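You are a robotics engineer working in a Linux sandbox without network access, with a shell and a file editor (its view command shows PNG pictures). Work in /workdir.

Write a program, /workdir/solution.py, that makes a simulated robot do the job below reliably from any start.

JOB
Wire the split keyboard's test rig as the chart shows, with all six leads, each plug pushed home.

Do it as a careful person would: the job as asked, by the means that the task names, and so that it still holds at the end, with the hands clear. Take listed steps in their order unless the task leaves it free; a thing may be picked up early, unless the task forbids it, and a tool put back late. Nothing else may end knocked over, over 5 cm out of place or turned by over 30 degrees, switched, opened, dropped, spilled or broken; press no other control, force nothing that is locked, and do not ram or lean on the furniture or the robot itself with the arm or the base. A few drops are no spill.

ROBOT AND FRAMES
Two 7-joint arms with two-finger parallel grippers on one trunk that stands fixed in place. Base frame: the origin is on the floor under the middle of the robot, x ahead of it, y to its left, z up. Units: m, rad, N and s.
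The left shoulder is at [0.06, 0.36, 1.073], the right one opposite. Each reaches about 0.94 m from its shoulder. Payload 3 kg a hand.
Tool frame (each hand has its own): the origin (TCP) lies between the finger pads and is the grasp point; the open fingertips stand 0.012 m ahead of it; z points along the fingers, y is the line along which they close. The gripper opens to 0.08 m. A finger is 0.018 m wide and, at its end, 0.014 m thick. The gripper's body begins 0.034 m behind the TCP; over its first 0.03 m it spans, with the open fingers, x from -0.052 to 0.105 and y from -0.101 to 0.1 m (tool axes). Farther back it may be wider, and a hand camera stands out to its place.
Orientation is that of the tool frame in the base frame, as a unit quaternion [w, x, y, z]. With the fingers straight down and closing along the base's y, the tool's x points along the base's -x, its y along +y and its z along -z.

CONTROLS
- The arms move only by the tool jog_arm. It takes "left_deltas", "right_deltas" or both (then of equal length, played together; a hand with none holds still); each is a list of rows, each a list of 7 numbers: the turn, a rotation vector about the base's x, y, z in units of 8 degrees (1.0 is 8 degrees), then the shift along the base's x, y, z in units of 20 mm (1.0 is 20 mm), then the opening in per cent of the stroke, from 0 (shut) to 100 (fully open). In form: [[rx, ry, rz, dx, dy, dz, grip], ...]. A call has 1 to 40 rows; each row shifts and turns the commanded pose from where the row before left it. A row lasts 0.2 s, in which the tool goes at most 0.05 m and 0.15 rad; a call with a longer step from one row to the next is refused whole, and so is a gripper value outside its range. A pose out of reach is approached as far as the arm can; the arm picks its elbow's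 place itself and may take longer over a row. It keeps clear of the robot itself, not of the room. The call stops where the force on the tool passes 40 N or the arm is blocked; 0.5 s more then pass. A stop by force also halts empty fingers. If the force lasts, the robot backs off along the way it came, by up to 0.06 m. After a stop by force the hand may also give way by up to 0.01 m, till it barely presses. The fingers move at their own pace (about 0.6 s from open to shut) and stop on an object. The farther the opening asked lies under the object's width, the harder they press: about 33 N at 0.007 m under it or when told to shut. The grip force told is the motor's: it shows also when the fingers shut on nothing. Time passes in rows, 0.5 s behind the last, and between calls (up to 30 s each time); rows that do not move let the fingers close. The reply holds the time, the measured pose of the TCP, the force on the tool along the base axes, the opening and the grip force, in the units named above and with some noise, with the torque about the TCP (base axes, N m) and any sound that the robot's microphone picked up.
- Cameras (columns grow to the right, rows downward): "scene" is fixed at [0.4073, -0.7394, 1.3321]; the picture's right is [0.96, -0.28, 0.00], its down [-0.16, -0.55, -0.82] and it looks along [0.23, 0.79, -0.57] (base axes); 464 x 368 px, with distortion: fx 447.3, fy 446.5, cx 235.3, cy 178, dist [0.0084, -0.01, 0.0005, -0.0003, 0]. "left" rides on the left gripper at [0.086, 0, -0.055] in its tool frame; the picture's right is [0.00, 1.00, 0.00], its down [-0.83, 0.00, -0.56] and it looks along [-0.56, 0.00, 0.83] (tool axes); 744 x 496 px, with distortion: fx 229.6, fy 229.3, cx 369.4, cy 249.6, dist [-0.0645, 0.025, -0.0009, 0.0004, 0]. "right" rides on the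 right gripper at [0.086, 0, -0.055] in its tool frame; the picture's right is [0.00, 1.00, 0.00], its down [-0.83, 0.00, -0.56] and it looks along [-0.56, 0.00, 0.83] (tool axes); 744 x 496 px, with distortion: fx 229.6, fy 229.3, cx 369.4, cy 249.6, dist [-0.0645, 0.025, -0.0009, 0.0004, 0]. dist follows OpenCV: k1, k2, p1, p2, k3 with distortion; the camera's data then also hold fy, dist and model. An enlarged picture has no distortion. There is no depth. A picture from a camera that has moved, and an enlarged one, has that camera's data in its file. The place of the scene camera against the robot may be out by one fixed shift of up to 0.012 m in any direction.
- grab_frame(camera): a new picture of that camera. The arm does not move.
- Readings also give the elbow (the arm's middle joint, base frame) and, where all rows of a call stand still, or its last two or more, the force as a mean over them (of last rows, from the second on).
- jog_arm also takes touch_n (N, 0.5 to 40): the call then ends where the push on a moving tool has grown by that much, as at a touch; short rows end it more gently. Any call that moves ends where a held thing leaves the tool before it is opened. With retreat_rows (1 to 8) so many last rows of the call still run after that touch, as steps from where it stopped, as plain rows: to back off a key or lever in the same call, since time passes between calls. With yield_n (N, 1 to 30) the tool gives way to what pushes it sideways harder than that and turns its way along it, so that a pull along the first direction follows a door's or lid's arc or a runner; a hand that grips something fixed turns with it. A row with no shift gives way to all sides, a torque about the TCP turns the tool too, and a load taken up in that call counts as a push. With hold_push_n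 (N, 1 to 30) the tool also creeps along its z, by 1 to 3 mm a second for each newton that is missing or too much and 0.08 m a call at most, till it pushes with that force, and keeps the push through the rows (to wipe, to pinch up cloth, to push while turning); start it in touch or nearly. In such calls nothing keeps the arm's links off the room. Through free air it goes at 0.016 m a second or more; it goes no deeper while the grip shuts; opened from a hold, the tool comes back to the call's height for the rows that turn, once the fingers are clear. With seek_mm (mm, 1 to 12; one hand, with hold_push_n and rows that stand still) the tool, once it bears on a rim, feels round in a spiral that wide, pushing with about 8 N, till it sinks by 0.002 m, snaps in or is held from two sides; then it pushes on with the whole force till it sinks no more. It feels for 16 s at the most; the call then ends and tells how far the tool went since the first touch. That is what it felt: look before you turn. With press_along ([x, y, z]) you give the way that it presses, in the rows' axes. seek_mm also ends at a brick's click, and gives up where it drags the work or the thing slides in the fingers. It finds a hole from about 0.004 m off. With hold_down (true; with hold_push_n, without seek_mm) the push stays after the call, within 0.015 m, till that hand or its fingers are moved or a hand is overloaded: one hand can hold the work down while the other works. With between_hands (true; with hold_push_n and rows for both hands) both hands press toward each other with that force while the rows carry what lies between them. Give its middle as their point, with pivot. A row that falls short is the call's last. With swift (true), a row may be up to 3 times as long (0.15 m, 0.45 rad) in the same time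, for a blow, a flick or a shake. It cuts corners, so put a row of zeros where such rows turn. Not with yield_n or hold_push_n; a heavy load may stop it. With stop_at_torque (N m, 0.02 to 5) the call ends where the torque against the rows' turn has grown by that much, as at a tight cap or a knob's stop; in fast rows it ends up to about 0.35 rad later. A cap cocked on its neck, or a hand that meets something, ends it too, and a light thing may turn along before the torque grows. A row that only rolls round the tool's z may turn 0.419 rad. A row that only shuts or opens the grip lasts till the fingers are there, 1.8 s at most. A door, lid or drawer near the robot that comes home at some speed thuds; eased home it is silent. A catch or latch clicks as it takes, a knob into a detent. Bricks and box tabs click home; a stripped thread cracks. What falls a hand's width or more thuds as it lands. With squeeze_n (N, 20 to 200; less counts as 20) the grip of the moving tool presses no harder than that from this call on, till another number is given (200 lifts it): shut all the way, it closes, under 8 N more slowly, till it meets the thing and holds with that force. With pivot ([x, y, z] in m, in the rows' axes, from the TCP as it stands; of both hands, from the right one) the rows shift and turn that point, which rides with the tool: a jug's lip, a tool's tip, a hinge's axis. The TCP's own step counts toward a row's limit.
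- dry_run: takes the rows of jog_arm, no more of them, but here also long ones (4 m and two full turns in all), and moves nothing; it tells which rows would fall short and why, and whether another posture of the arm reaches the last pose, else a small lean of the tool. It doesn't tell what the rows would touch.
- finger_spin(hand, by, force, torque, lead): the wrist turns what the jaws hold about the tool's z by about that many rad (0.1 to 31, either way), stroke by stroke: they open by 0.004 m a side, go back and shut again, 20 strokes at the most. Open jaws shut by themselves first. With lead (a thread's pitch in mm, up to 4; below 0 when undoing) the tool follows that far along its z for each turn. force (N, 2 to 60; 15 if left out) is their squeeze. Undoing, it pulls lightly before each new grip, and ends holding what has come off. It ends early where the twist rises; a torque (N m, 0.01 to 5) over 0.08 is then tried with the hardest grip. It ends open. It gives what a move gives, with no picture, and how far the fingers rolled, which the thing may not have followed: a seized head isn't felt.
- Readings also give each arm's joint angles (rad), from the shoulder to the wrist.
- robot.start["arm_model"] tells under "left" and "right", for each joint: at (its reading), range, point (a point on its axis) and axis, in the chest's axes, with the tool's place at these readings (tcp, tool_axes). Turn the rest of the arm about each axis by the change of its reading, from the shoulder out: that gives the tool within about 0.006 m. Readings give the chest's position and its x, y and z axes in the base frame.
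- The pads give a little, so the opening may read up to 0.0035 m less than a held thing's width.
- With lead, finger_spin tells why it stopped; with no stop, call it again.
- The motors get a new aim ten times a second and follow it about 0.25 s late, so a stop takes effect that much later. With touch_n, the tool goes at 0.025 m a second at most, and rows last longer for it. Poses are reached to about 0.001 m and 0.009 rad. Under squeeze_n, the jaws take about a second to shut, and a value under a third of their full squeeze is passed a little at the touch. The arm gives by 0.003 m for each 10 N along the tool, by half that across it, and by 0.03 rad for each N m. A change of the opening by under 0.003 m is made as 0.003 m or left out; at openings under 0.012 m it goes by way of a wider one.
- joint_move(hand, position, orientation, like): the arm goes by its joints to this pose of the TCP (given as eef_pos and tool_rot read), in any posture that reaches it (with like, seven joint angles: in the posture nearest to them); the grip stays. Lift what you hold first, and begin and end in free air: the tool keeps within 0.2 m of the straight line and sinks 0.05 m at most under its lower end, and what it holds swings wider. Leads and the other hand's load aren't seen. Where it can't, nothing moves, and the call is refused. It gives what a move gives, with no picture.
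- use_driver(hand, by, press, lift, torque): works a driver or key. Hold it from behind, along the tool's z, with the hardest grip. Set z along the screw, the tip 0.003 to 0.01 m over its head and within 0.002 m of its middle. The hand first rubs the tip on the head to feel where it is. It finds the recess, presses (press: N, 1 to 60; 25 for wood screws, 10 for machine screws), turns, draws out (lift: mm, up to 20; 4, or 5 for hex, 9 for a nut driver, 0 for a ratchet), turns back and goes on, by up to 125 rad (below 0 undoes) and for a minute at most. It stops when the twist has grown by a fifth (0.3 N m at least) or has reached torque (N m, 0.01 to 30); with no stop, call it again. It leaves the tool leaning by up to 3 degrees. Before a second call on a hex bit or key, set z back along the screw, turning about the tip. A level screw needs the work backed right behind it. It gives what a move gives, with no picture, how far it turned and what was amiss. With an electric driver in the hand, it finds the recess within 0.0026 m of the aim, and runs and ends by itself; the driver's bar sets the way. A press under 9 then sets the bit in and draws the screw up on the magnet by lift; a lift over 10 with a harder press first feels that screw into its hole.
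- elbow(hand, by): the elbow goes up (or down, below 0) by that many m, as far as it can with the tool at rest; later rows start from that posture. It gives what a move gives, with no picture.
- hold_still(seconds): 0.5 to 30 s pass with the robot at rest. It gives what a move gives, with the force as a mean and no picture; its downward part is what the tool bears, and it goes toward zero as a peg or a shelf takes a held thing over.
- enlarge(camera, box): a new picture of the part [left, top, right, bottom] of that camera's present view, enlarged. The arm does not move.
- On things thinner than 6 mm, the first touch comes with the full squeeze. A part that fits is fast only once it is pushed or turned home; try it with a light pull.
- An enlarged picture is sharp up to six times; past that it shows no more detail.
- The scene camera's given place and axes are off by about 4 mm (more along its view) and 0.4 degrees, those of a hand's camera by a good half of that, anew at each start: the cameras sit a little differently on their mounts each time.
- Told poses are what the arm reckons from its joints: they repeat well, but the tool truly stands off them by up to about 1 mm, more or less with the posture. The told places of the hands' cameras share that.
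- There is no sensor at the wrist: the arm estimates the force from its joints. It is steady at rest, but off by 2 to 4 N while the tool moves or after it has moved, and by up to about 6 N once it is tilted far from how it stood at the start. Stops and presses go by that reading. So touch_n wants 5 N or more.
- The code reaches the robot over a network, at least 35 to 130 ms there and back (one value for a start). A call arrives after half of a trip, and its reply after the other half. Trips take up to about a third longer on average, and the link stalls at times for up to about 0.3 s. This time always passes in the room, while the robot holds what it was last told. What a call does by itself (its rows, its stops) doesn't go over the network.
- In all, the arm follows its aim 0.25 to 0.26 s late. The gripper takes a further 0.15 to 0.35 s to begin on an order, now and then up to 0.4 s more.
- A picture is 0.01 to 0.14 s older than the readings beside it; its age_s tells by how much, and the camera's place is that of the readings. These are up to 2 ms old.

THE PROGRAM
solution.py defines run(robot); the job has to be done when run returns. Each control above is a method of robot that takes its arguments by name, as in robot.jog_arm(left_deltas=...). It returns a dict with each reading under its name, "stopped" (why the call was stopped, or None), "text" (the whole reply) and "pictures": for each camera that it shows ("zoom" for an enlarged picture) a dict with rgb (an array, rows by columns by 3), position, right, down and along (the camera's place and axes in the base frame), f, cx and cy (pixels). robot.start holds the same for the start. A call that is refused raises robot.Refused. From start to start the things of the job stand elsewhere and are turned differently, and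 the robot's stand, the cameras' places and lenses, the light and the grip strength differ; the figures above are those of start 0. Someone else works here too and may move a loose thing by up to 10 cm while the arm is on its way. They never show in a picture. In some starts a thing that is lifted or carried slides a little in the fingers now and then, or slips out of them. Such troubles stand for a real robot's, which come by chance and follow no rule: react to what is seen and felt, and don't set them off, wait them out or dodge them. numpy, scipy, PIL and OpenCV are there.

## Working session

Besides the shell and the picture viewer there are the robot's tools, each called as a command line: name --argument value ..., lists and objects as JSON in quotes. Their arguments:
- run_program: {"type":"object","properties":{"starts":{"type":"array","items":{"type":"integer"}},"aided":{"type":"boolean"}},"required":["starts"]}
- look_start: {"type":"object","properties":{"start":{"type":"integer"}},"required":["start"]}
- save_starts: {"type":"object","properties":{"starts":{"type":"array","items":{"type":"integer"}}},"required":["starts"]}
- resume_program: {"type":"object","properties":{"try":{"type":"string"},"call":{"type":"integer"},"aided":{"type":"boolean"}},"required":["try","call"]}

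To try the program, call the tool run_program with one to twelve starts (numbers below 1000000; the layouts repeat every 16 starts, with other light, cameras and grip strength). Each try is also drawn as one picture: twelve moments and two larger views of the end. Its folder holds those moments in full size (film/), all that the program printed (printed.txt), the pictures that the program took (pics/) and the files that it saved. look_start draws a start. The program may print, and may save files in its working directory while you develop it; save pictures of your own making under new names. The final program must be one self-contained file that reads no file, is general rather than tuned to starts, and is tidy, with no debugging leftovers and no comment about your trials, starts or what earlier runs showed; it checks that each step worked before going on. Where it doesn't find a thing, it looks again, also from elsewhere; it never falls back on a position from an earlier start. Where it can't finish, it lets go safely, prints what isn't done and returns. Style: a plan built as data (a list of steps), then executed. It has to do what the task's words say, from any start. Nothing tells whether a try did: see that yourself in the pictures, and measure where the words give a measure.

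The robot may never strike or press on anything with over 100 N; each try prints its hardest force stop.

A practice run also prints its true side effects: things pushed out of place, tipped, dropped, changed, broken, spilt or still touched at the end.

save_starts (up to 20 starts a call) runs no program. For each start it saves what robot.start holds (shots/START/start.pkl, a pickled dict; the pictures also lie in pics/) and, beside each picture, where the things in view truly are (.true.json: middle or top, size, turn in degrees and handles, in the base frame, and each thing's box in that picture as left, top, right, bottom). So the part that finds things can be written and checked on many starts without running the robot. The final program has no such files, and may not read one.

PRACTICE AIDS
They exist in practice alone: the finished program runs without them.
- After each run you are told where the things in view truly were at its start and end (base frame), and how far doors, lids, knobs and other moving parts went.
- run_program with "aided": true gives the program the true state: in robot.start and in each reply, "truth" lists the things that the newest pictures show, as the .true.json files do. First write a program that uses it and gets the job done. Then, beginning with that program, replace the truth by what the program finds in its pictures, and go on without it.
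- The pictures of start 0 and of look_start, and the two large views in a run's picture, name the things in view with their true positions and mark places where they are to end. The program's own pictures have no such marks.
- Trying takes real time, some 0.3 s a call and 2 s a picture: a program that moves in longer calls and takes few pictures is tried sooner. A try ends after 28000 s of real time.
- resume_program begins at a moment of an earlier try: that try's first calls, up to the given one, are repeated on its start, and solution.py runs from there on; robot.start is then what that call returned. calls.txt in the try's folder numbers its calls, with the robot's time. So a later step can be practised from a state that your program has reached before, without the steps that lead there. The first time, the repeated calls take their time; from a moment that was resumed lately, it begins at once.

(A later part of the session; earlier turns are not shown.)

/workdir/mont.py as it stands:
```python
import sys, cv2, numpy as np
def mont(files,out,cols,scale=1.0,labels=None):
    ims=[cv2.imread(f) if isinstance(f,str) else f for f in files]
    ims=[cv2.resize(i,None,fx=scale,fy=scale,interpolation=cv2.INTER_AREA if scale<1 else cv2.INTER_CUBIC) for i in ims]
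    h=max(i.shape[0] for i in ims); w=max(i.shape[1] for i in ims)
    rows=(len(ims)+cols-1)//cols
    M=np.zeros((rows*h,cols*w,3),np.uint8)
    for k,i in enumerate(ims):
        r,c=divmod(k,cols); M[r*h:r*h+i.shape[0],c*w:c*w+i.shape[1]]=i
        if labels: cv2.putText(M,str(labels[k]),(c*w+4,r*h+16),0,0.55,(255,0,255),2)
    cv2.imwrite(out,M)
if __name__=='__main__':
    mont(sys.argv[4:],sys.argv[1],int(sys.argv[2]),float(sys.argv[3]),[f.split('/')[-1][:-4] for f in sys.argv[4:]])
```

View /workdir/view/scenes.png

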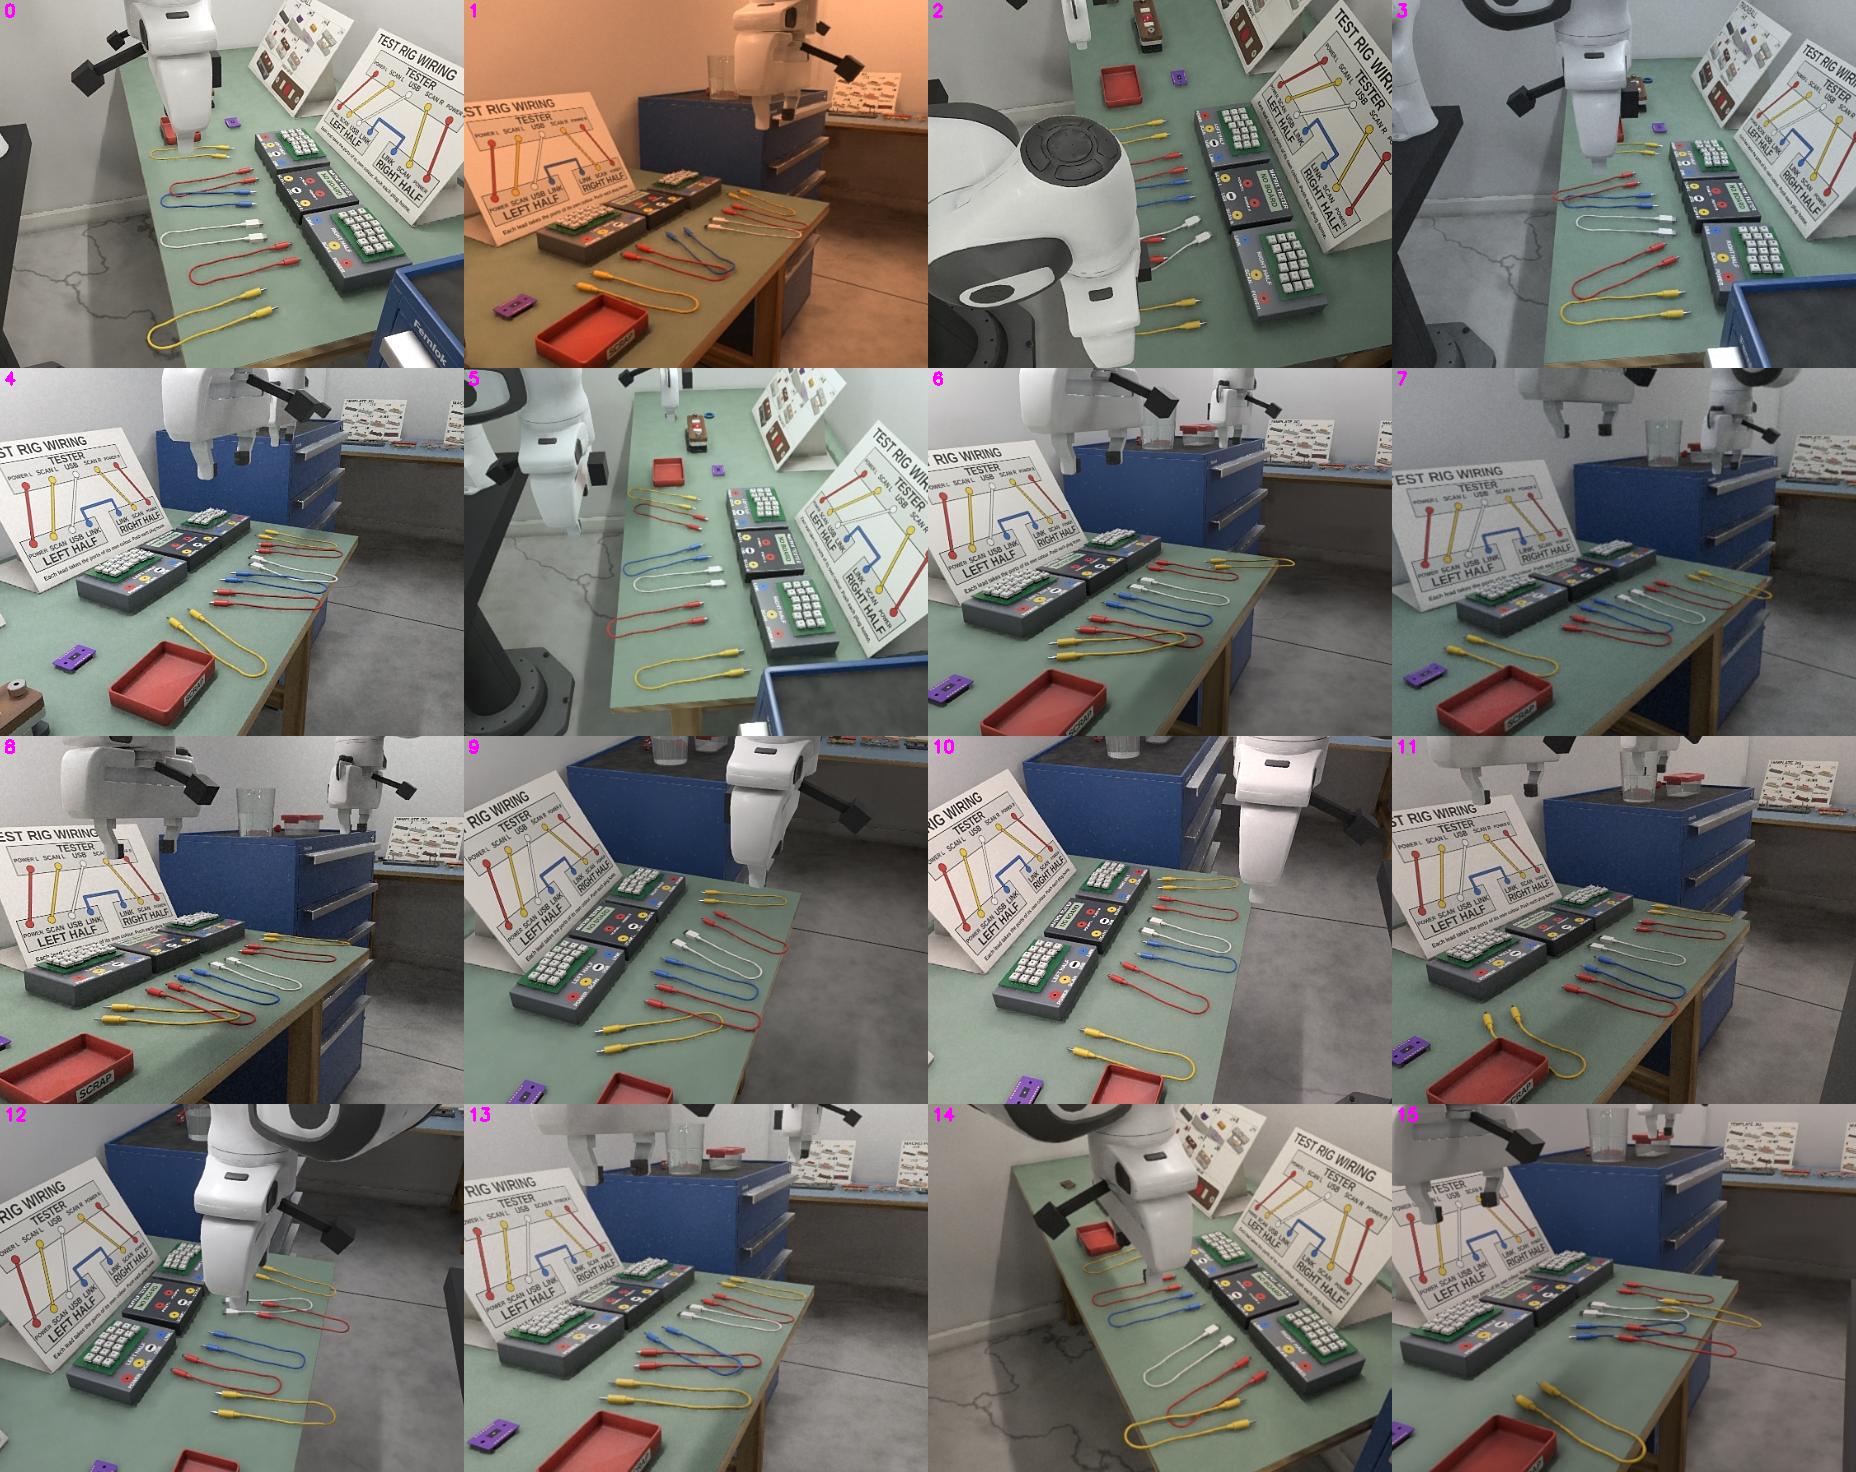

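View /workdir/view/s0.png

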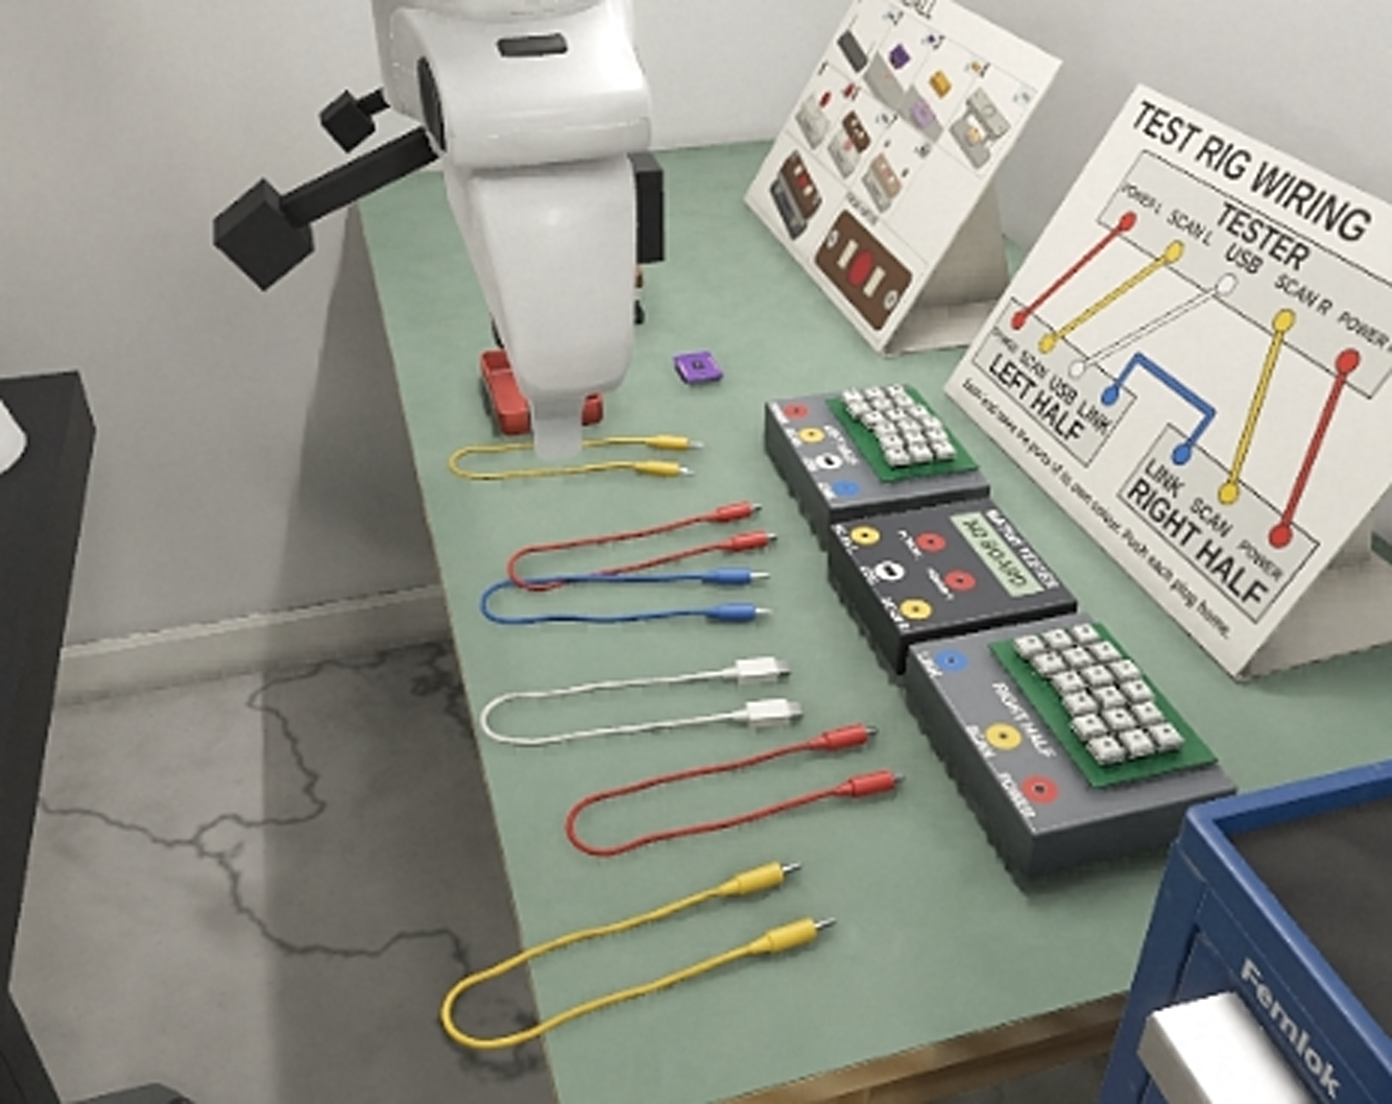

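View /workdir/view/lefts.png

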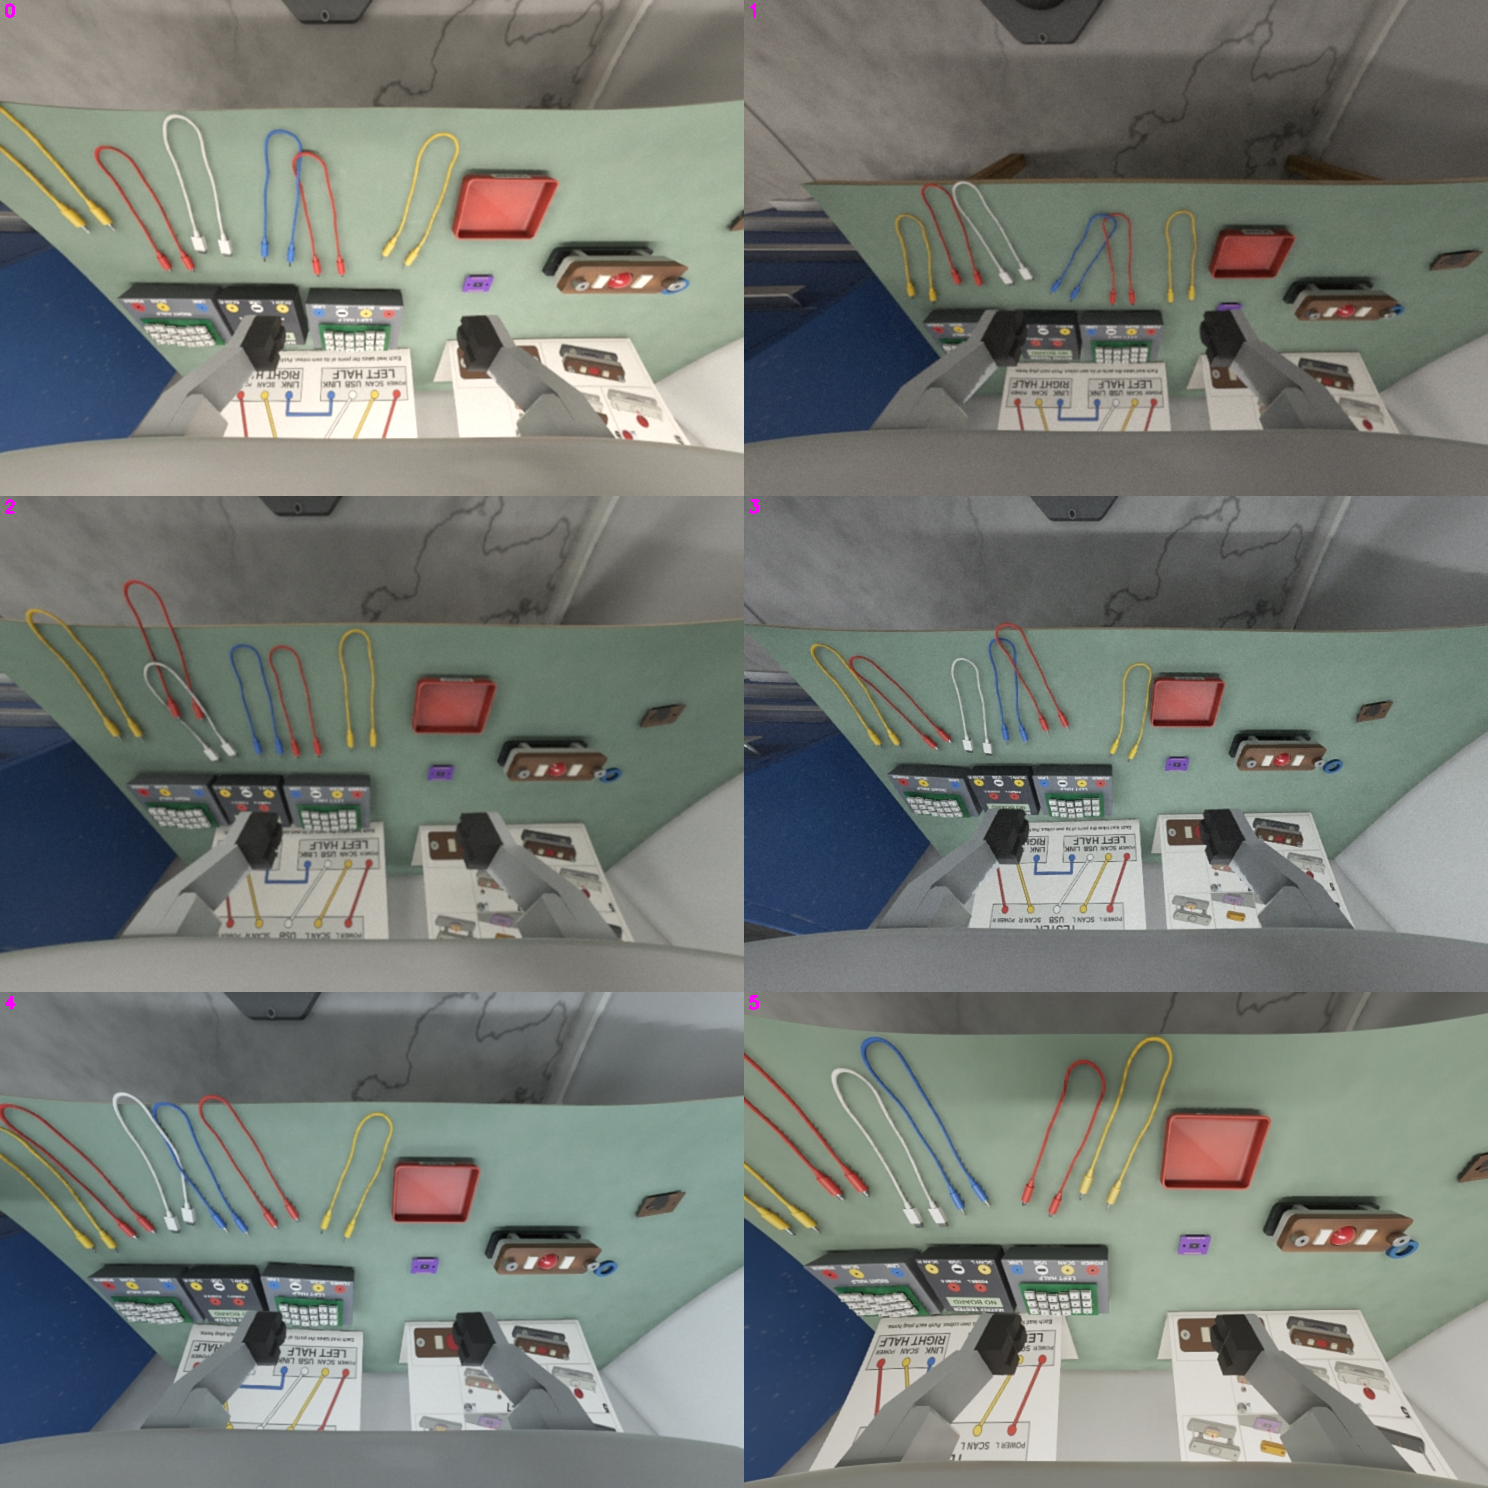

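```bash
cd /workdir; python3 -c "
import json,pickle,numpy as np
for s in range(16):
    d=pickle.load(open(f'shots/{s}/start.pkl','rb'))
    print('==',s,'L',d['left_eef_pos'],d['left_tool_rot'],'R',d['right_eef_pos'],d['right_tool_rot'],'chest',d['chest position'], 'scene',d['pictures']['scene']['position'],d['pictures']['scene']['f'], d['pictures']['left']['f'], d['pictures']['left']['rgb'].shape)
    T=json.load(open(f'shots/{s}/pics/000_left.true.json'))['things']
    print('  ',' | '.join(f\"{t['name'][0]} {t['centre'][0]:.3f},{t['centre'][1]:.3f},{t['centre'][2]:.3f} {t['yaw']:.0f}\" for t in T if 'plug' in t['name']), [t['name'] for t in T if 'plug' not in t['name'] and 'lead' not in t['name']])
"
```

```text
== 0 L [0.5217, 0.1363, 0.9933] [0.0, 0.0, 1.0, 0.0] R [0.4773, -0.2577, 1.0775] [0.001, -0.002, 1.0, -0.001] chest [-0.0001, -0.0, 1.0731] scene [ 0.4073 -0.7394  1.3321] 447.3 229.6 (496, 744, 3)
   y 0.659,0.203,0.745 -116 | y 0.640,0.165,0.745 -116 | r 0.675,0.088,0.746 -87 | r 0.674,0.047,0.746 -89 | b 0.652,0.008,0.745 -105 | b 0.641,-0.033,0.745 -105 | w 0.633,-0.096,0.744 -98 | w 0.627,-0.138,0.744 -98 | r 0.665,-0.174,0.746 -89 | r 0.666,-0.216,0.746 -89 []
== 1 L [0.4728, 0.2344, 1.0169] [0.0, 0.0, 1.0, 0.0] R [0.639, -0.2196, 1.0974] [0.001, 0.001, 1.0, 0.001] chest [-0.0001, -0.0, 1.0729] scene [0.2583 0.7968 1.1022] 414.1 229.6 (496, 744, 3)
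   y 0.718,0.391,0.745 -81 | y 0.724,0.349,0.745 -81 | r 0.725,0.272,0.746 -83 | r 0.725,0.233,0.746 -93 | b 0.717,0.157,0.745 -116 | b 0.697,0.122,0.745 -124 | w 0.663,0.071,0.744 -75 | w 0.674,0.031,0.744 -75 | r 0.677,-0.025,0.746 -94 | r 0.674,-0.067,0.746 -94 []
== 2 L [0.5446, 0.2359, 1.0458] [0.0, -0.002, 1.0, -0.002] R [0.5364, -0.2586, 1.0271] [0.001, 0.002, 1.0, 0.001] chest [0.0001, -0.0001, 1.0731] scene [ 0.5633 -0.4778  1.5775] 459.9 229.6 (496, 744, 3)
   y 0.686,0.242,0.745 -88 | y 0.687,0.200,0.745 -88 | r 0.703,0.138,0.746 -87 | r 0.705,0.096,0.746 -87 | b 0.704,0.065,0.745 -91 | b 0.703,0.023,0.745 -91 | w 0.705,-0.034,0.744 -72 | w 0.718,-0.075,0.744 -72 | r 0.625,-0.062,0.746 -95 | r 0.621,-0.103,0.746 -95 []
== 3 L [0.5318, 0.1396, 1.0851] [0.0, 0.0, 1.0, 0.0] R [0.5887, -0.3082, 1.0257] [0.0, 0.001, 1.0, 0.0] chest [0.0001, 0.0001, 1.0728] scene [ 0.5872 -0.8238  1.3195] 439.2 229.6 (496, 744, 3)
   y 0.737,0.180,0.745 -109 | y 0.723,0.140,0.745 -109 | r 0.656,0.043,0.746 -73 | r 0.664,0.003,0.746 -78 | b 0.691,-0.043,0.745 -86 | b 0.689,-0.081,0.745 -95 | w 0.721,-0.128,0.744 -100 | w 0.713,-0.169,0.744 -100 | r 0.691,-0.212,0.746 -65 | r 0.708,-0.250,0.746 -65 []
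== 4 L [0.5224, 0.324, 1.0264] [0.0, 0.002, 1.0, 0.001] R [0.6308, -0.1836, 0.9927] [0.0, 0.0, 1.0, 0.0] chest [0.0, -0.0, 1.0732] scene [0.2843 0.7856 1.1205] 417.6 229.6 (496, 744, 3)
   y 0.638,0.289,0.745 -113 | y 0.621,0.251,0.745 -113 | r 0.600,0.198,0.746 -70 | r 0.614,0.158,0.746 -70 | b 0.627,0.104,0.745 -72 | b 0.620,0.068,0.745 -73 | w 0.605,0.018,0.744 -105 | w 0.621,-0.019,0.744 -99 | r 0.624,-0.067,0.746 -74 | r 0.635,-0.107,0.746 -74 []
== 5 L [0.629, 0.198, 1.0107] [0.0, 0.0, 1.0, 0.0] R [0.479, -0.2098, 1.0411] [0.0, 0.001, 1.0, 0.0] chest [-0.0001, 0.0, 1.073] scene [ 0.6198 -0.7166  1.4323] 408.5 229.6 (496, 744, 3)
   y 0.679,0.195,0.745 -113 | y 0.663,0.156,0.745 -113 | r 0.693,0.108,0.746 -118 | r 0.673,0.071,0.746 -118 | b 0.674,0.000,0.745 -71 | b 0.686,-0.039,0.745 -83 | w 0.708,-0.081,0.744 -86 | w 0.709,-0.123,0.744 -89 | r 0.655,-0.177,0.746 -82 | r 0.661,-0.219,0.746 -82 []
== 6 L [0.5764, 0.188, 1.0269] [0.0, 0.0, 1.0, 0.0] R [0.5692, -0.3541, 1.0146] [0.0, 0.0, 1.0, 0.0] chest [0.0001, -0.0, 1.073] scene [0.2625 0.6557 1.0921] 450.4 229.6 (496, 744, 3)
   y 0.630,0.204,0.745 -54 | y 0.655,0.171,0.745 -54 | r 0.644,0.124,0.746 -74 | r 0.650,0.085,0.746 -81 | b 0.663,0.022,0.745 -92 | b 0.661,-0.019,0.745 -92 | w 0.658,-0.066,0.744 -92 | w 0.657,-0.108,0.744 -92 | r 0.675,-0.180,0.746 -87 | r 0.678,-0.221,0.746 -87 []
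== 7 L [0.5506, 0.0976, 1.0932] [0.0, 0.0, 1.0, 0.0] R [0.5309, -0.355, 1.0056] [0.0, 0.0, 1.0, 0.0] chest [0.0, -0.0001, 1.073] scene [0.144  0.5741 1.1049] 438.3 229.6 (496, 744, 3)
   y 0.745,0.214,0.745 -81 | y 0.752,0.172,0.745 -81 | r 0.642,0.048,0.746 -72 | r 0.653,0.011,0.746 -84 | b 0.677,-0.035,0.745 -88 | b 0.675,-0.077,0.745 -92 | w 0.644,-0.118,0.744 -98 | w 0.638,-0.160,0.744 -98 | r 0.625,-0.195,0.746 -93 | r 0.623,-0.237,0.746 -93 []
== 8 L [0.5698, 0.1857, 0.9957] [0.001, 0.0, 1.0, 0.0] R [0.4628, -0.288, 1.0088] [0.0, 0.0, 1.0, 0.0] chest [-0.0, -0.0, 1.0732] scene [0.1547 0.6125 1.0451] 466.2 229.6 (496, 744, 3)
   y 0.642,0.189,0.745 -62 | y 0.664,0.153,0.745 -61 | r 0.657,0.079,0.746 -90 | r 0.646,0.042,0.746 -96 | b 0.661,0.001,0.745 -96 | b 0.657,-0.041,0.745 -95 | w 0.653,-0.092,0.744 -102 | w 0.644,-0.133,0.744 -102 | r 0.648,-0.198,0.746 -76 | r 0.658,-0.239,0.746 -76 []
== 9 L [0.4968, 0.2712, 1.0589] [0.0, 0.0, 1.0, 0.0] R [0.5562, -0.1545, 1.0703] [0.0, 0.0, 1.0, 0.0] chest [0.0001, 0.0001, 1.073] scene [0.4014 0.7867 1.3164] 462.3 229.6 (496, 744, 3)
   y 0.695,0.363,0.745 -56 | y 0.718,0.328,0.745 -57 | r 0.673,0.249,0.746 -92 | r 0.672,0.207,0.746 -92 | b 0.697,0.171,0.745 -95 | b 0.693,0.129,0.745 -95 | w 0.698,0.071,0.744 -109 | w 0.684,0.032,0.744 -109 | r 0.666,-0.025,0.746 -111 | r 0.651,-0.064,0.746 -111 []
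== 10 L [0.476, 0.2755, 1.085] [0.0, 0.0, 1.0, 0.0] R [0.5625, -0.2128, 1.1004] [0.0, 0.0, 1.0, 0.0] chest [-0.0001, -0.0001, 1.0729] scene [0.468  0.7384 1.3446] 442.9 229.6 (496, 744, 3)
   y 0.717,0.341,0.745 -92 | y 0.715,0.299,0.745 -92 | r 0.717,0.168,0.746 -105 | r 0.706,0.127,0.746 -105 | b 0.684,0.087,0.745 -91 | b 0.683,0.045,0.745 -91 | w 0.703,0.008,0.744 -99 | w 0.696,-0.033,0.744 -99 | r 0.702,-0.086,0.746 -90 | r 0.701,-0.128,0.746 -90 []
== 11 L [0.603, 0.1582, 1.0788] [0.0, 0.0, 1.0, 0.0] R [0.6105, -0.2737, 1.085] [0.0, 0.001, 1.0, 0.0] chest [-0.0, 0.0001, 1.0731] scene [0.1535 0.6144 1.1534] 447.8 229.6 (496, 744, 3)
   y 0.624,0.224,0.745 -124 | y 0.600,0.189,0.745 -124 | r 0.568,0.086,0.746 -87 | r 0.570,0.044,0.746 -87 | b 0.583,0.010,0.745 -94 | b 0.580,-0.031,0.745 -94 | w 0.623,-0.073,0.744 -86 | w 0.626,-0.115,0.744 -86 | r 0.586,-0.198,0.746 -75 | r 0.596,-0.238,0.746 -75 []
== 12 L [0.5253, 0.1626, 1.0599] [0.0, 0.001, 1.0, 0.0] R [0.489, -0.3316, 1.0931] [0.0, 0.0, 1.0, 0.0] chest [-0.0, 0.0002, 1.0729] scene [0.4172 0.5802 1.3435] 438.1 229.6 (496, 744, 3)
   y 0.575,0.117,0.745 -81 | y 0.582,0.076,0.745 -81 | r 0.681,0.053,0.746 -99 | r 0.674,0.012,0.746 -99 | b 0.649,-0.029,0.745 -93 | b 0.647,-0.071,0.745 -93 | w 0.642,-0.151,0.744 -71 | w 0.656,-0.191,0.744 -71 | r 0.573,-0.158,0.746 -91 | r 0.572,-0.200,0.746 -90 []
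== 13 L [0.6217, 0.246, 1.0594] [0.0, 0.0, 1.0, 0.0] R [0.531, -0.2814, 1.0474] [0.0, 0.001, 1.0, 0.0] chest [0.0, 0.0001, 1.073] scene [0.3548 0.6702 1.1102] 459.8 229.6 (496, 744, 3)
   y 0.670,0.208,0.745 -74 | y 0.682,0.168,0.745 -74 | r 0.673,0.112,0.746 -65 | r 0.693,0.072,0.746 -69 | b 0.716,0.018,0.745 -118 | b 0.696,-0.022,0.745 -107 | w 0.697,-0.097,0.744 -92 | w 0.695,-0.139,0.744 -92 | r 0.682,-0.177,0.746 -104 | r 0.672,-0.217,0.746 -104 []
== 14 L [0.6627, 0.1963, 1.0326] [0.0, 0.0, 1.0, 0.0] R [0.5077, -0.2377, 1.0589] [0.0, 0.001, 1.0, 0.0] chest [-0.0, 0.0001, 1.0729] scene [ 0.3435 -0.6598  1.3535] 449.4 229.6 (496, 744, 3)
   y 0.729,0.242,0.745 -98 | y 0.723,0.200,0.745 -98 | r 0.708,0.098,0.746 -95 | r 0.704,0.057,0.746 -95 | b 0.720,0.021,0.745 -94 | b 0.717,-0.021,0.745 -94 | w 0.711,-0.100,0.744 -74 | w 0.722,-0.140,0.744 -74 | r 0.718,-0.200,0.746 -79 | r 0.726,-0.241,0.746 -79 []
== 15 L [0.6039, 0.2243, 1.0113] [0.0, -0.002, 1.0, -0.001] R [0.585, -0.3742, 1.0616] [0.0, 0.001, 1.0, 0.0] chest [-0.0001, 0.0002, 1.0729] scene [0.2171 0.644  1.1198] 476.2 229.6 (496, 744, 3)
   y 0.561,0.205,0.745 -107 | y 0.548,0.165,0.745 -107 | r 0.510,-0.016,0.746 -83 | r 0.514,-0.057,0.746 -84 | b 0.580,0.008,0.745 -60 | b 0.601,-0.028,0.745 -67 | w 0.613,-0.084,0.744 -74 | w 0.618,-0.124,0.744 -84 | r 0.597,-0.210,0.746 -86 | r 0.600,-0.252,0.746 -86 []
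```

```bash
cd /workdir; cat > lib0.py <<'E'
import numpy as np, cv2, time, pickle
from scipy.spatial.transform import Rotation as Rot
DOWN=np.array([[-1,0,0],[0,1,0],[0,0,-1.]])
def Rx(a): return Rot.from_rotvec([np.radians(a),0,0]).as_matrix()
def Ry(a): return Rot.from_rotvec([0,np.radians(a),0]).as_matrix()
def Rz(a): return Rot.from_rotvec([0,0,np.radians(a)]).as_matrix()
def q2R(q): return Rot.from_quat([q[1],q[2],q[3],q[0]]).as_matrix()
def R2q(R):
    q=Rot.from_matrix(R).as_quat(); return [q[3],q[0],q[1],q[2]]
class Bot:
    def __init__(s,robot):
        s.r=robot; s.last=robot.start; s.grip={h:robot.start[h+'_finger_gap']/0.08*100 for h in('left','right')}; s.log=[]
    def pose(s,h): return np.array(s.last[h+'_eef_pos']),q2R(s.last[h+'_tool_rot'])
    def call(s,name,**k):
        t=time.time(); o=getattr(s.r,name)(**k)
        if 'left_eef_pos' in o: s.last=o
        print(name,'real %.1f'%(time.time()-t),'t',o.get('time_s'),'stopped',o.get('stopped'),'pics',list(o.get('pictures',{})),flush=True)
        return o
    def move(s,h,p,R=None,grip=None,step=0.03,turn=0.12,**k):
        p0,R0=s.pose(h); R=R0 if R is None else R
        if grip is not None: s.grip[h]=grip
        d=np.array(p)-p0; w=Rot.from_matrix(R@R0.T).as_rotvec()
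        n=int(max(1,np.ceil(np.linalg.norm(d)/step),np.ceil(np.linalg.norm(w)/turn)))
        row=list(w/n/np.radians(8))+list(d/n/0.02)+[min(100,s.grip[h])]
        while n>0:
            o=s.call('jog_arm',**{h+'_deltas':[[float(v) for v in row]]*min(n,40)},**k); n-=40
        p1,R1=s.pose(h)
        print('  at',p1.round(4),'err',((p1-p)*1000).round(1),np.degrees(Rot.from_matrix(R1@R.T).magnitude()).round(2),'F',o[h+'_wrist_force'],'gap',o[h+'_finger_gap'],'q',o[h+'_joint angles'])
        return o
def project(pic,P):
    P=np.atleast_2d(P)-pic['position']
    x=P@pic['right']/(P@pic['along']); y=P@pic['down']/(P@pic['along'])
    k1,k2,p1,p2,k3=pic.get('dist',[0]*5) if pic.get('dist') is not None else [0]*5
    r=x*x+y*y; g=1+k1*r+k2*r*r+k3*r**3
    return np.c_[pic['cx']+pic['f']*(x*g+2*p1*x*y+p2*(r+2*x*x)),pic['cy']+pic.get('fy',pic['f'])*(y*g+p1*(r+2*y*y)+2*p2*x*y)]
E
cat lib0.py > solution.py; cat >> solution.py <<'E'
def run(robot):
    b=Bot(robot)
    o=b.move('left',[0.72,0.06,0.89],DOWN@np.eye(3))
    print(o['text'])
    o=b.call('grab_frame',camera='left'); print(o['text']); print(o.keys())
    pic=o['pictures']['left']
    def zoom(P,w,h=None):
        u,v=project(pic,P)[0]; h=h or w*2/3
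        o=b.call('enlarge',camera='left',box=[int(u-w/2),int(v-h/2),int(u+w/2),int(v+h/2)])
        z=o['pictures']['zoom']; print(o['text'][-300:]); print([int(u-w/2),int(v-h/2),int(u+w/2),int(v+h/2)],{k:(v if k!='rgb' else v.shape) for k,v in z.items()})
    zoom([0.76,0.06,0.775],248)
    zoom([0.76,-0.06,0.775],248)
    zoom([0.76,0.06,0.775],124,124)
    zoom([0.674,0.047,0.746],124)
    zoom([0.652,0.008,0.745],124)
    o=b.move('left',[0.70,-0.09,0.86],DOWN)
    o=b.call('grab_frame',camera='left'); pic=o['pictures']['left']
    zoom([0.633,-0.096,0.744],124)
    zoom([0.76,-0.05,0.775],124)
    zoom([0.76,-0.05,0.775],248)
    o=b.move('left',[0.62,0.12,0.95],DOWN)
    # right camera looks at the left hand
    o=b.move('right',[0.55,-0.15,0.95],Rz(90)@Ry(-40)@DOWN)
    o=b.call('grab_frame',camera='right')
    o=b.call('grab_frame',camera='scene')
E
```

```text
(no output)
```

run_program --starts '[0]'

```text
start 0: the program ran to its end; ended at 11 s after 16 calls; force stops 0; side effects: none; picture: runs/002_start0/film.png
truly, at the start (base frame, m): yellow scan lead middle [0.548, 0.215, 0.743]; yellow plug middle [0.659, 0.203, 0.745], turned -116.0 degrees; yellow plug middle [0.64, 0.165, 0.745], turned -116.0 degrees; red power lead middle [0.57, 0.063, 0.744]; red plug middle [0.675, 0.088, 0.746], turned -87.0 degrees; red plug middle [0.674, 0.047, 0.746], turned -89.0 degrees; blue link lead middle [0.543, 0.015, 0.743]; blue plug middle [0.652, 0.008, 0.745], turned -105.0 degrees; blue plug middle [0.641, -0.033, 0.745], turned -105.0 degrees; white usb lead middle [0.527, -0.102, 0.742]; white plug middle [0.633, -0.096, 0.744], turned -98.0 degrees; white plug middle [0.627, -0.138, 0.744], turned -98.0 degrees; red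 power lead middle [0.561, -0.196, 0.743]; red plug middle [0.665, -0.174, 0.746], turned -89.0 degrees; red plug middle [0.666, -0.216, 0.746], turned -89.0 degrees; yellow scan lead middle [0.476, -0.297, 0.742]
truly, at the end (base frame, m): yellow scan lead middle [0.548, 0.215, 0.743]; yellow plug middle [0.659, 0.203, 0.745], turned -116.0 degrees; yellow plug middle [0.64, 0.165, 0.745], turned -116.0 degrees; red power lead middle [0.57, 0.063, 0.744]; red plug middle [0.675, 0.088, 0.746], turned -87.0 degrees; red plug middle [0.674, 0.047, 0.746], turned -89.0 degrees; blue link lead middle [0.543, 0.015, 0.743]; blue plug middle [0.652, 0.008, 0.745], turned -105.0 degrees; blue plug middle [0.641, -0.033, 0.745], turned -105.0 degrees; white usb lead middle [0.527, -0.102, 0.742]; white plug middle [0.633, -0.096, 0.744], turned -98.0 degrees; white plug middle [0.627, -0.138, 0.744], turned -98.0 degrees; red power lead middle [0.561, -0.196, 0.743]; red plug middle [0.665, -0.174, 0.746], turned -89.0 degrees; red plug middle [0.666, -0.216, 0.746], turned -89.0 degrees; yellow scan lead middle [0.476, -0.297, 0.742]
 {'position': array([0.6342, 0.0605, 0.944 ]), 'right': array([-3.e-04,  1.e+00,  4.e-04]), 'down': array([0.8274, 0.    , 0.5616]), 'along': array([ 5.616e-01,  5.000e-04, -8.274e-01]), 'f': 1329.3, 'cx': 476.0, 'cy': 817.9, 'age_s': 0.023, 'rgb': (500, 744, 3)}
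enlarge real 0.7 t None stopped None pics ['zoom']
5.64 times; it has an f, cx and cy of its own
[239, 83, 363, 166] {'position': array([0.6341, 0.0606, 0.944 ]), 'right': array([-3.e-04,  1.e+00,  3.e-04]), 'down': array([0.8274, 0.    , 0.5616]), 'along': array([ 5.616e-01,  5.000e-04, -8.274e-01]), 'f': 1294.1, 'cx': 772.2, 'cy': 975.5, 'age_s': 0.016, 'rgb': (500, 744, 3)}
jog_arm real 1.2 t 4.3 stopped None pics []
  at [ 0.6989 -0.0906  0.8606] err [-1.1 -0.6  0.6] 0.11 F [0.7, -0.3, 1.1] gap 0.08 q [0.567, 1.035, 0.084, 0.998, -0.082, 1.114, 0.646]
grab_frame real 1.1 t None stopped None pics ['left']
enlarge real 0.8 t None stopped None pics ['zoom']
5.73 times; it has an f, cx and cy of its own
[300, 90, 424, 173] {'position': array([ 0.6129, -0.0921,  0.9138]), 'right': array([1.0e-04, 1.0e+00, 1.8e-03]), 'down': array([ 0.8274, -0.0011,  0.5617]), 'along': array([ 0.5617,  0.0014, -0.8274]), 'f': 1316.4, 'cx': 416.2, 'cy': 942.7, 'age_s': 0.039, 'rgb': (500, 744, 3)}
enlarge real 0.8 t None stopped None pics ['zoom']
5.88 times; it has an f, cx and cy of its own
[355, 258, 479, 340] {'position': array([ 0.6128, -0.092 ,  0.9137]), 'right': array([2.0e-04, 1.0e+00, 1.4e-03]), 'down': array([ 0.8274, -0.001 ,  0.5617]), 'along': array([ 0.5617,  0.001 , -0.8274]), 'f': 1349.3, 'cx': 85.6, 'cy': -46.8, 'age_s': 0.042, 'rgb': (500, 744, 3)}
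enlarge real 0.9 t None stopped None pics ['zoom']
2.89 times; it has an f, cx and cy of its own
[293, 216, 541, 382] {'position': array([ 0.6128, -0.0919,  0.9138]), 'right': array([2.0e-04, 1.0e+00, 1.1e-03]), 'down': array([ 8.273e-01, -8.000e-04,  5.619e-01]), 'along': array([ 5.619e-01,  8.000e-04, -8.273e-01]), 'f': 664.5, 'cx': 227.1, 'cy': 100.0, 'age_s': 0.025, 'rgb': (500, 744, 3)}
jog_arm real 2.4 t 7.2 stopped None pics []
  at [0.6204 0.1202 0.9493] err [ 0.4  0.2 -0.7] 0.34 F [1.0, -1.1, 0.9] gap 0.08 q [0.337, 0.321, 0.07, 1.97, -0.026, 0.846, 0.421]
jog_arm real 3.8 t 10.7 stopped None pics []
  at [ 0.5496 -0.149   0.9501] err [-0.4  1.   0.1] 0.33 F [-3.7, -0.7, 0.3] gap 0.08 q [0.468, 0.115, -0.206, 2.327, 1.058, 0.817, -2.11]
grab_frame real 1.3 t None stopped None pics ['right']
grab_frame real 0.7 t None stopped None pics ['scene']
```

```bash
cd /workdir; ls runs/002_start0 runs/002_start0/*/; head -c 5000 runs/002_start0/printed.txt; cat runs/002_start0/calls.txt | cut -c1-200
```

```text
runs/002_start0:
calls.txt
film
film.png
pics
printed.txt
solution.py

runs/002_start0/film/:
00_0s.png
01_0s.png
02_7s.png
03_7s.png
04_7s.png
05_7s.png
06_11s.png
07_11s.png
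08_11s.png
09_11s.png
10_11s.png
11_11s.png

runs/002_start0/pics/:
000_left.json
000_left.png
000_right.json
000_right.png
000_scene.json
000_scene.png
002_left.json
002_left.png
003_zoom.json
003_zoom.png
004_zoom.json
004_zoom.png
005_zoom.json
005_zoom.png
006_zoom.json
006_zoom.png
007_zoom.json
007_zoom.png
009_left.json
009_left.png
010_zoom.json
010_zoom.png
011_zoom.json
011_zoom.png
012_zoom.json
012_zoom.png
016_right.json
016_right.png
017_scene.json
017_scene.png
jog_arm real 2.3 t 2.2 stopped None pics []
  at [0.7202 0.0611 0.8902] err [0.2 1.1 0.2] 0.16 F [1.3, 0.8, 1.4] gap 0.08 q [0.37, 0.749, 0.073, 1.431, -0.059, 0.967, 0.456]
time_s: 2.2
left_eef_pos: [0.7202, 0.0611, 0.8902]
left_tool_rot: [-0.001, 0.0, 1.0, 0.001]
left_wrist_force: [1.3, 0.8, 1.4]
left_ft_torque: [-0.09, 0.27, 0.02]
left_finger_gap: 0.08
left_grasp_force: 0.0
left_joint angles: [0.37, 0.749, 0.073, 1.431, -0.059, 0.967, 0.456]
left_elbow: [0.315, 0.255, 1.2489]
right_eef_pos: [0.4771, -0.2577, 1.0776]
right_tool_rot: [0.001, -0.002, 1.0, -0.002]
right_wrist_force: [-1.3, -1.1, -0.8]
right_ft_torque: [0.09, -0.22, 0.03]
right_finger_gap: 0.08
right_grasp_force: 0.0
right_joint angles: [0.124, -0.363, 0.11, 2.436, 0.042, 1.066, 0.204]
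right_elbow: [0.0231, -0.3549, 1.398]
left joints allow a turn about the tool's z of: [4.538, -1.92]
chest position: [-0.0003, -0.0, 1.0731]
chest axes: [[1.0, 0.0, 0.0001], [0.0, 1.0, 0.0], [-0.0001, 0.0, 1.0]]
grab_frame real 1.6 t None stopped None pics ['left']
taken
dict_keys(['stopped', 'text', 'taken', 'pictures'])
enlarge real 1.0 t None stopped None pics ['zoom']
2.92 times; it has an f, cx and cy of its own
[244, 176, 492, 342] {'position': array([0.6344, 0.0604, 0.9439]), 'right': array([-2.0e-04,  1.0e+00,  1.1e-03]), 'down': array([ 8.285e-01, -5.000e-04,  5.601e-01]), 'along': array([ 0.5601,  0.001 , -0.8285]), 'f': 671.2, 'cx': 376.6, 'cy': 221.0, 'age_s': 0.016, 'rgb': (500, 744, 3)}
enlarge real 1.0 t None stopped None pics ['zoom']
2.87 times; it has an f, cx and cy of its own
[116, 176, 364, 342] {'position': array([0.6341, 0.0606, 0.9438]), 'right': array([-2.e-04,  1.e+00,  7.e-04]), 'down': array([ 8.279e-01, -2.000e-04,  5.609e-01]), 'along': array([ 5.609e-01,  8.000e-04, -8.279e-01]), 'f': 658.5, 'cx': 759.3, 'cy': 220.9, 'age_s': 0.046, 'rgb': (500, 744, 3)}
enlarge real 0.7 t None stopped None pics ['zoom']
3.99 times; it has an f, cx and cy of its own
[306, 197, 430, 321] {'position': array([0.6342, 0.0606, 0.9439]), 'right': array([-3.e-04,  1.e+00,  5.e-04]), 'down': array([ 8.276e-01, -1.000e-04,  5.614e-01]), 'along': array([ 5.614e-01,  6.000e-04, -8.276e-01]), 'f': 915.5, 'cx': 377.8, 'cy': 211.6, 'age_s': 0.03, 'rgb': (500, 744, 3)}
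enlarge real 0.8 t None stopped None pics ['zoom']
5.79 times; it has an f, cx and cy of its own
[290, 112, 414, 195] {'position': array([0.6342, 0.0605, 0.944 ]), 'right': array([-3.e-04,  1.e+00,  4.e-04]), 'down': array([0.8274, 0.    , 0.5616]), 'along': array([ 5.616e-01,  5.000e-04, -8.274e-01]), 'f': 1329.3, 'cx': 476.0, 'cy': 817.9, 'age_s': 0.023, 'rgb': (500, 744, 3)}
enlarge real 0.7 t None stopped None pics ['zoom']
5.64 times; it has an f, cx and cy of its own
[239, 83, 363, 166] {'position': array([0.6341, 0.0606, 0.944 ]), 'right': array([-3.e-04,  1.e+00,  3.e-04]), 'down': array([0.8274, 0.    , 0.5616]), 'along': array([ 5.616e-01,  5.000e-04, -8.274e-01]), 'f': 1294.1, 'cx': 772.2, 'cy': 975.5, 'age_s': 0.016, 'rgb': (500, 744, 3)}
jog_arm real 1.2 t 4.3 stopped None pics []
  at [ 0.6989 -0.0906  0.8606] err [-1.1 -0.6  0.6] 0.11 F [0.7, -0.3, 1.1] gap 0.08 q [0.567, 1.035, 0.084, 0.998, -0.082, 1.114, 0.646]
grab_frame real 1.1 t None stopped None pics ['left']
enlarge real 0.8 t None stopped None pics ['zoom']
5.73 times; it has an f, cx and cy of its own
[300, 90, 424, 173] {'position': array([ 0.6129, -0.0921,  0.9138]), 'right': array([1.0e-04, 1.0e+00, 1.8e-03]), 'down': array([ 0.8274, -0.0011,  0.5617]), 'along': array([ 0.5617,  0.0014, -0.8274]), 'f': 1316.4, 'cx': 416.2, 'cy': 942.7, 'age_s': 0.039, 'rgb': (500, 744, 3)}
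enlarge real 0.8 t None stopped None pics ['zoom']
5.88 times; it has an f, cx and cy of its own
[355, 258, 479, 340] {'position': array([ 0.6128, -0.092 ,  0.9137]), 'right': array([2.0e-04, 1.0e+00, 1.4e-03]), 'down': array([ 0.8274, -0.001 ,  0.5617]), 'along': array([ 0.5617,  0.001 , -0.8274]), 'f': 1349.3, 'cx': 85.6, 'cy': -46.8, 'age_s': 0.042, 'rgb': (500, 744, 3)}
enlarge real 0.9 t None stopped None pics ['zoom']
2.89 times; it has an f, cx and cy of its own
[293, 216, 541, 382] {'position': array([ 0.6128, -0.0919,  0.9138]), 'right': array([2.0e-04, 1.0e+00, 1.1e-03]), 'down': array([ 8.273e-01, -8.000e-04,  5.619e-01]), 'along': array([ 5.619e-01,  8.000e-04, -8.273e-01]), 'f': 664.5, 'cx': 227.1, 'cy': 100.0, 'age_s': 0.025, 'rgb': (500, 744, 3)}
jog_arm real 2.4 t 7.2 stopped None pics []
  at [0.6204 0.1202 0.9493] err [ 0.4  0.2 -0.7] 0.34 F [1.0, -1.1, 0.9] gap 0.08 q [0.337, 0.321, 0.07, 1.97, -0.026, 0.846, 0.421]
jog_arm real 3.8 t 10.7 stopped None pics []
  at [ 0.5496 -0.149   0.9501] err [-0.4  1.   0.1] 0.33 F [-3.7, -0.7, 0.3] gap 0.08 q [0.468, 0.115, -0.206, 2.327, 1.058, 0.817, -2.11]
grab_frame real 1.3 t None stopped None pics ['right']
grab_frame real 0.7 t None stopped None pics ['scene']
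1 2.2 s jog_arm
2 2.2 s grab_frame
3 2.3 s enlarge
4 2.4 s enlarge
5 2.5 s enlarge
6 2.5 s enlarge
7 2.6 s enlarge
8 4.3 s jog_arm
9 4.4 s grab_frame
10 4.4 s enlarge
11 4.5 s enlarge
12 4.5 s enlarge
13 7.2 s jog_arm
14 10.7 s jog_arm
15 10.8 s grab_frame
16 10.8 s grab_frame
```

```bash
cd /workdir; P=runs/002_start0/pics; python3 mont.py view/a.png 2 1 $P/002_left.png $P/003_zoom.png $P/004_zoom.png $P/006_zoom.png $P/007_zoom.png $P/010_zoom.png;  python3 mont.py view/b.png 2 1 $P/011_zoom.png $P/012_zoom.png $P/016_right.png $P/017_scene.png
```

```text
(no output)
```

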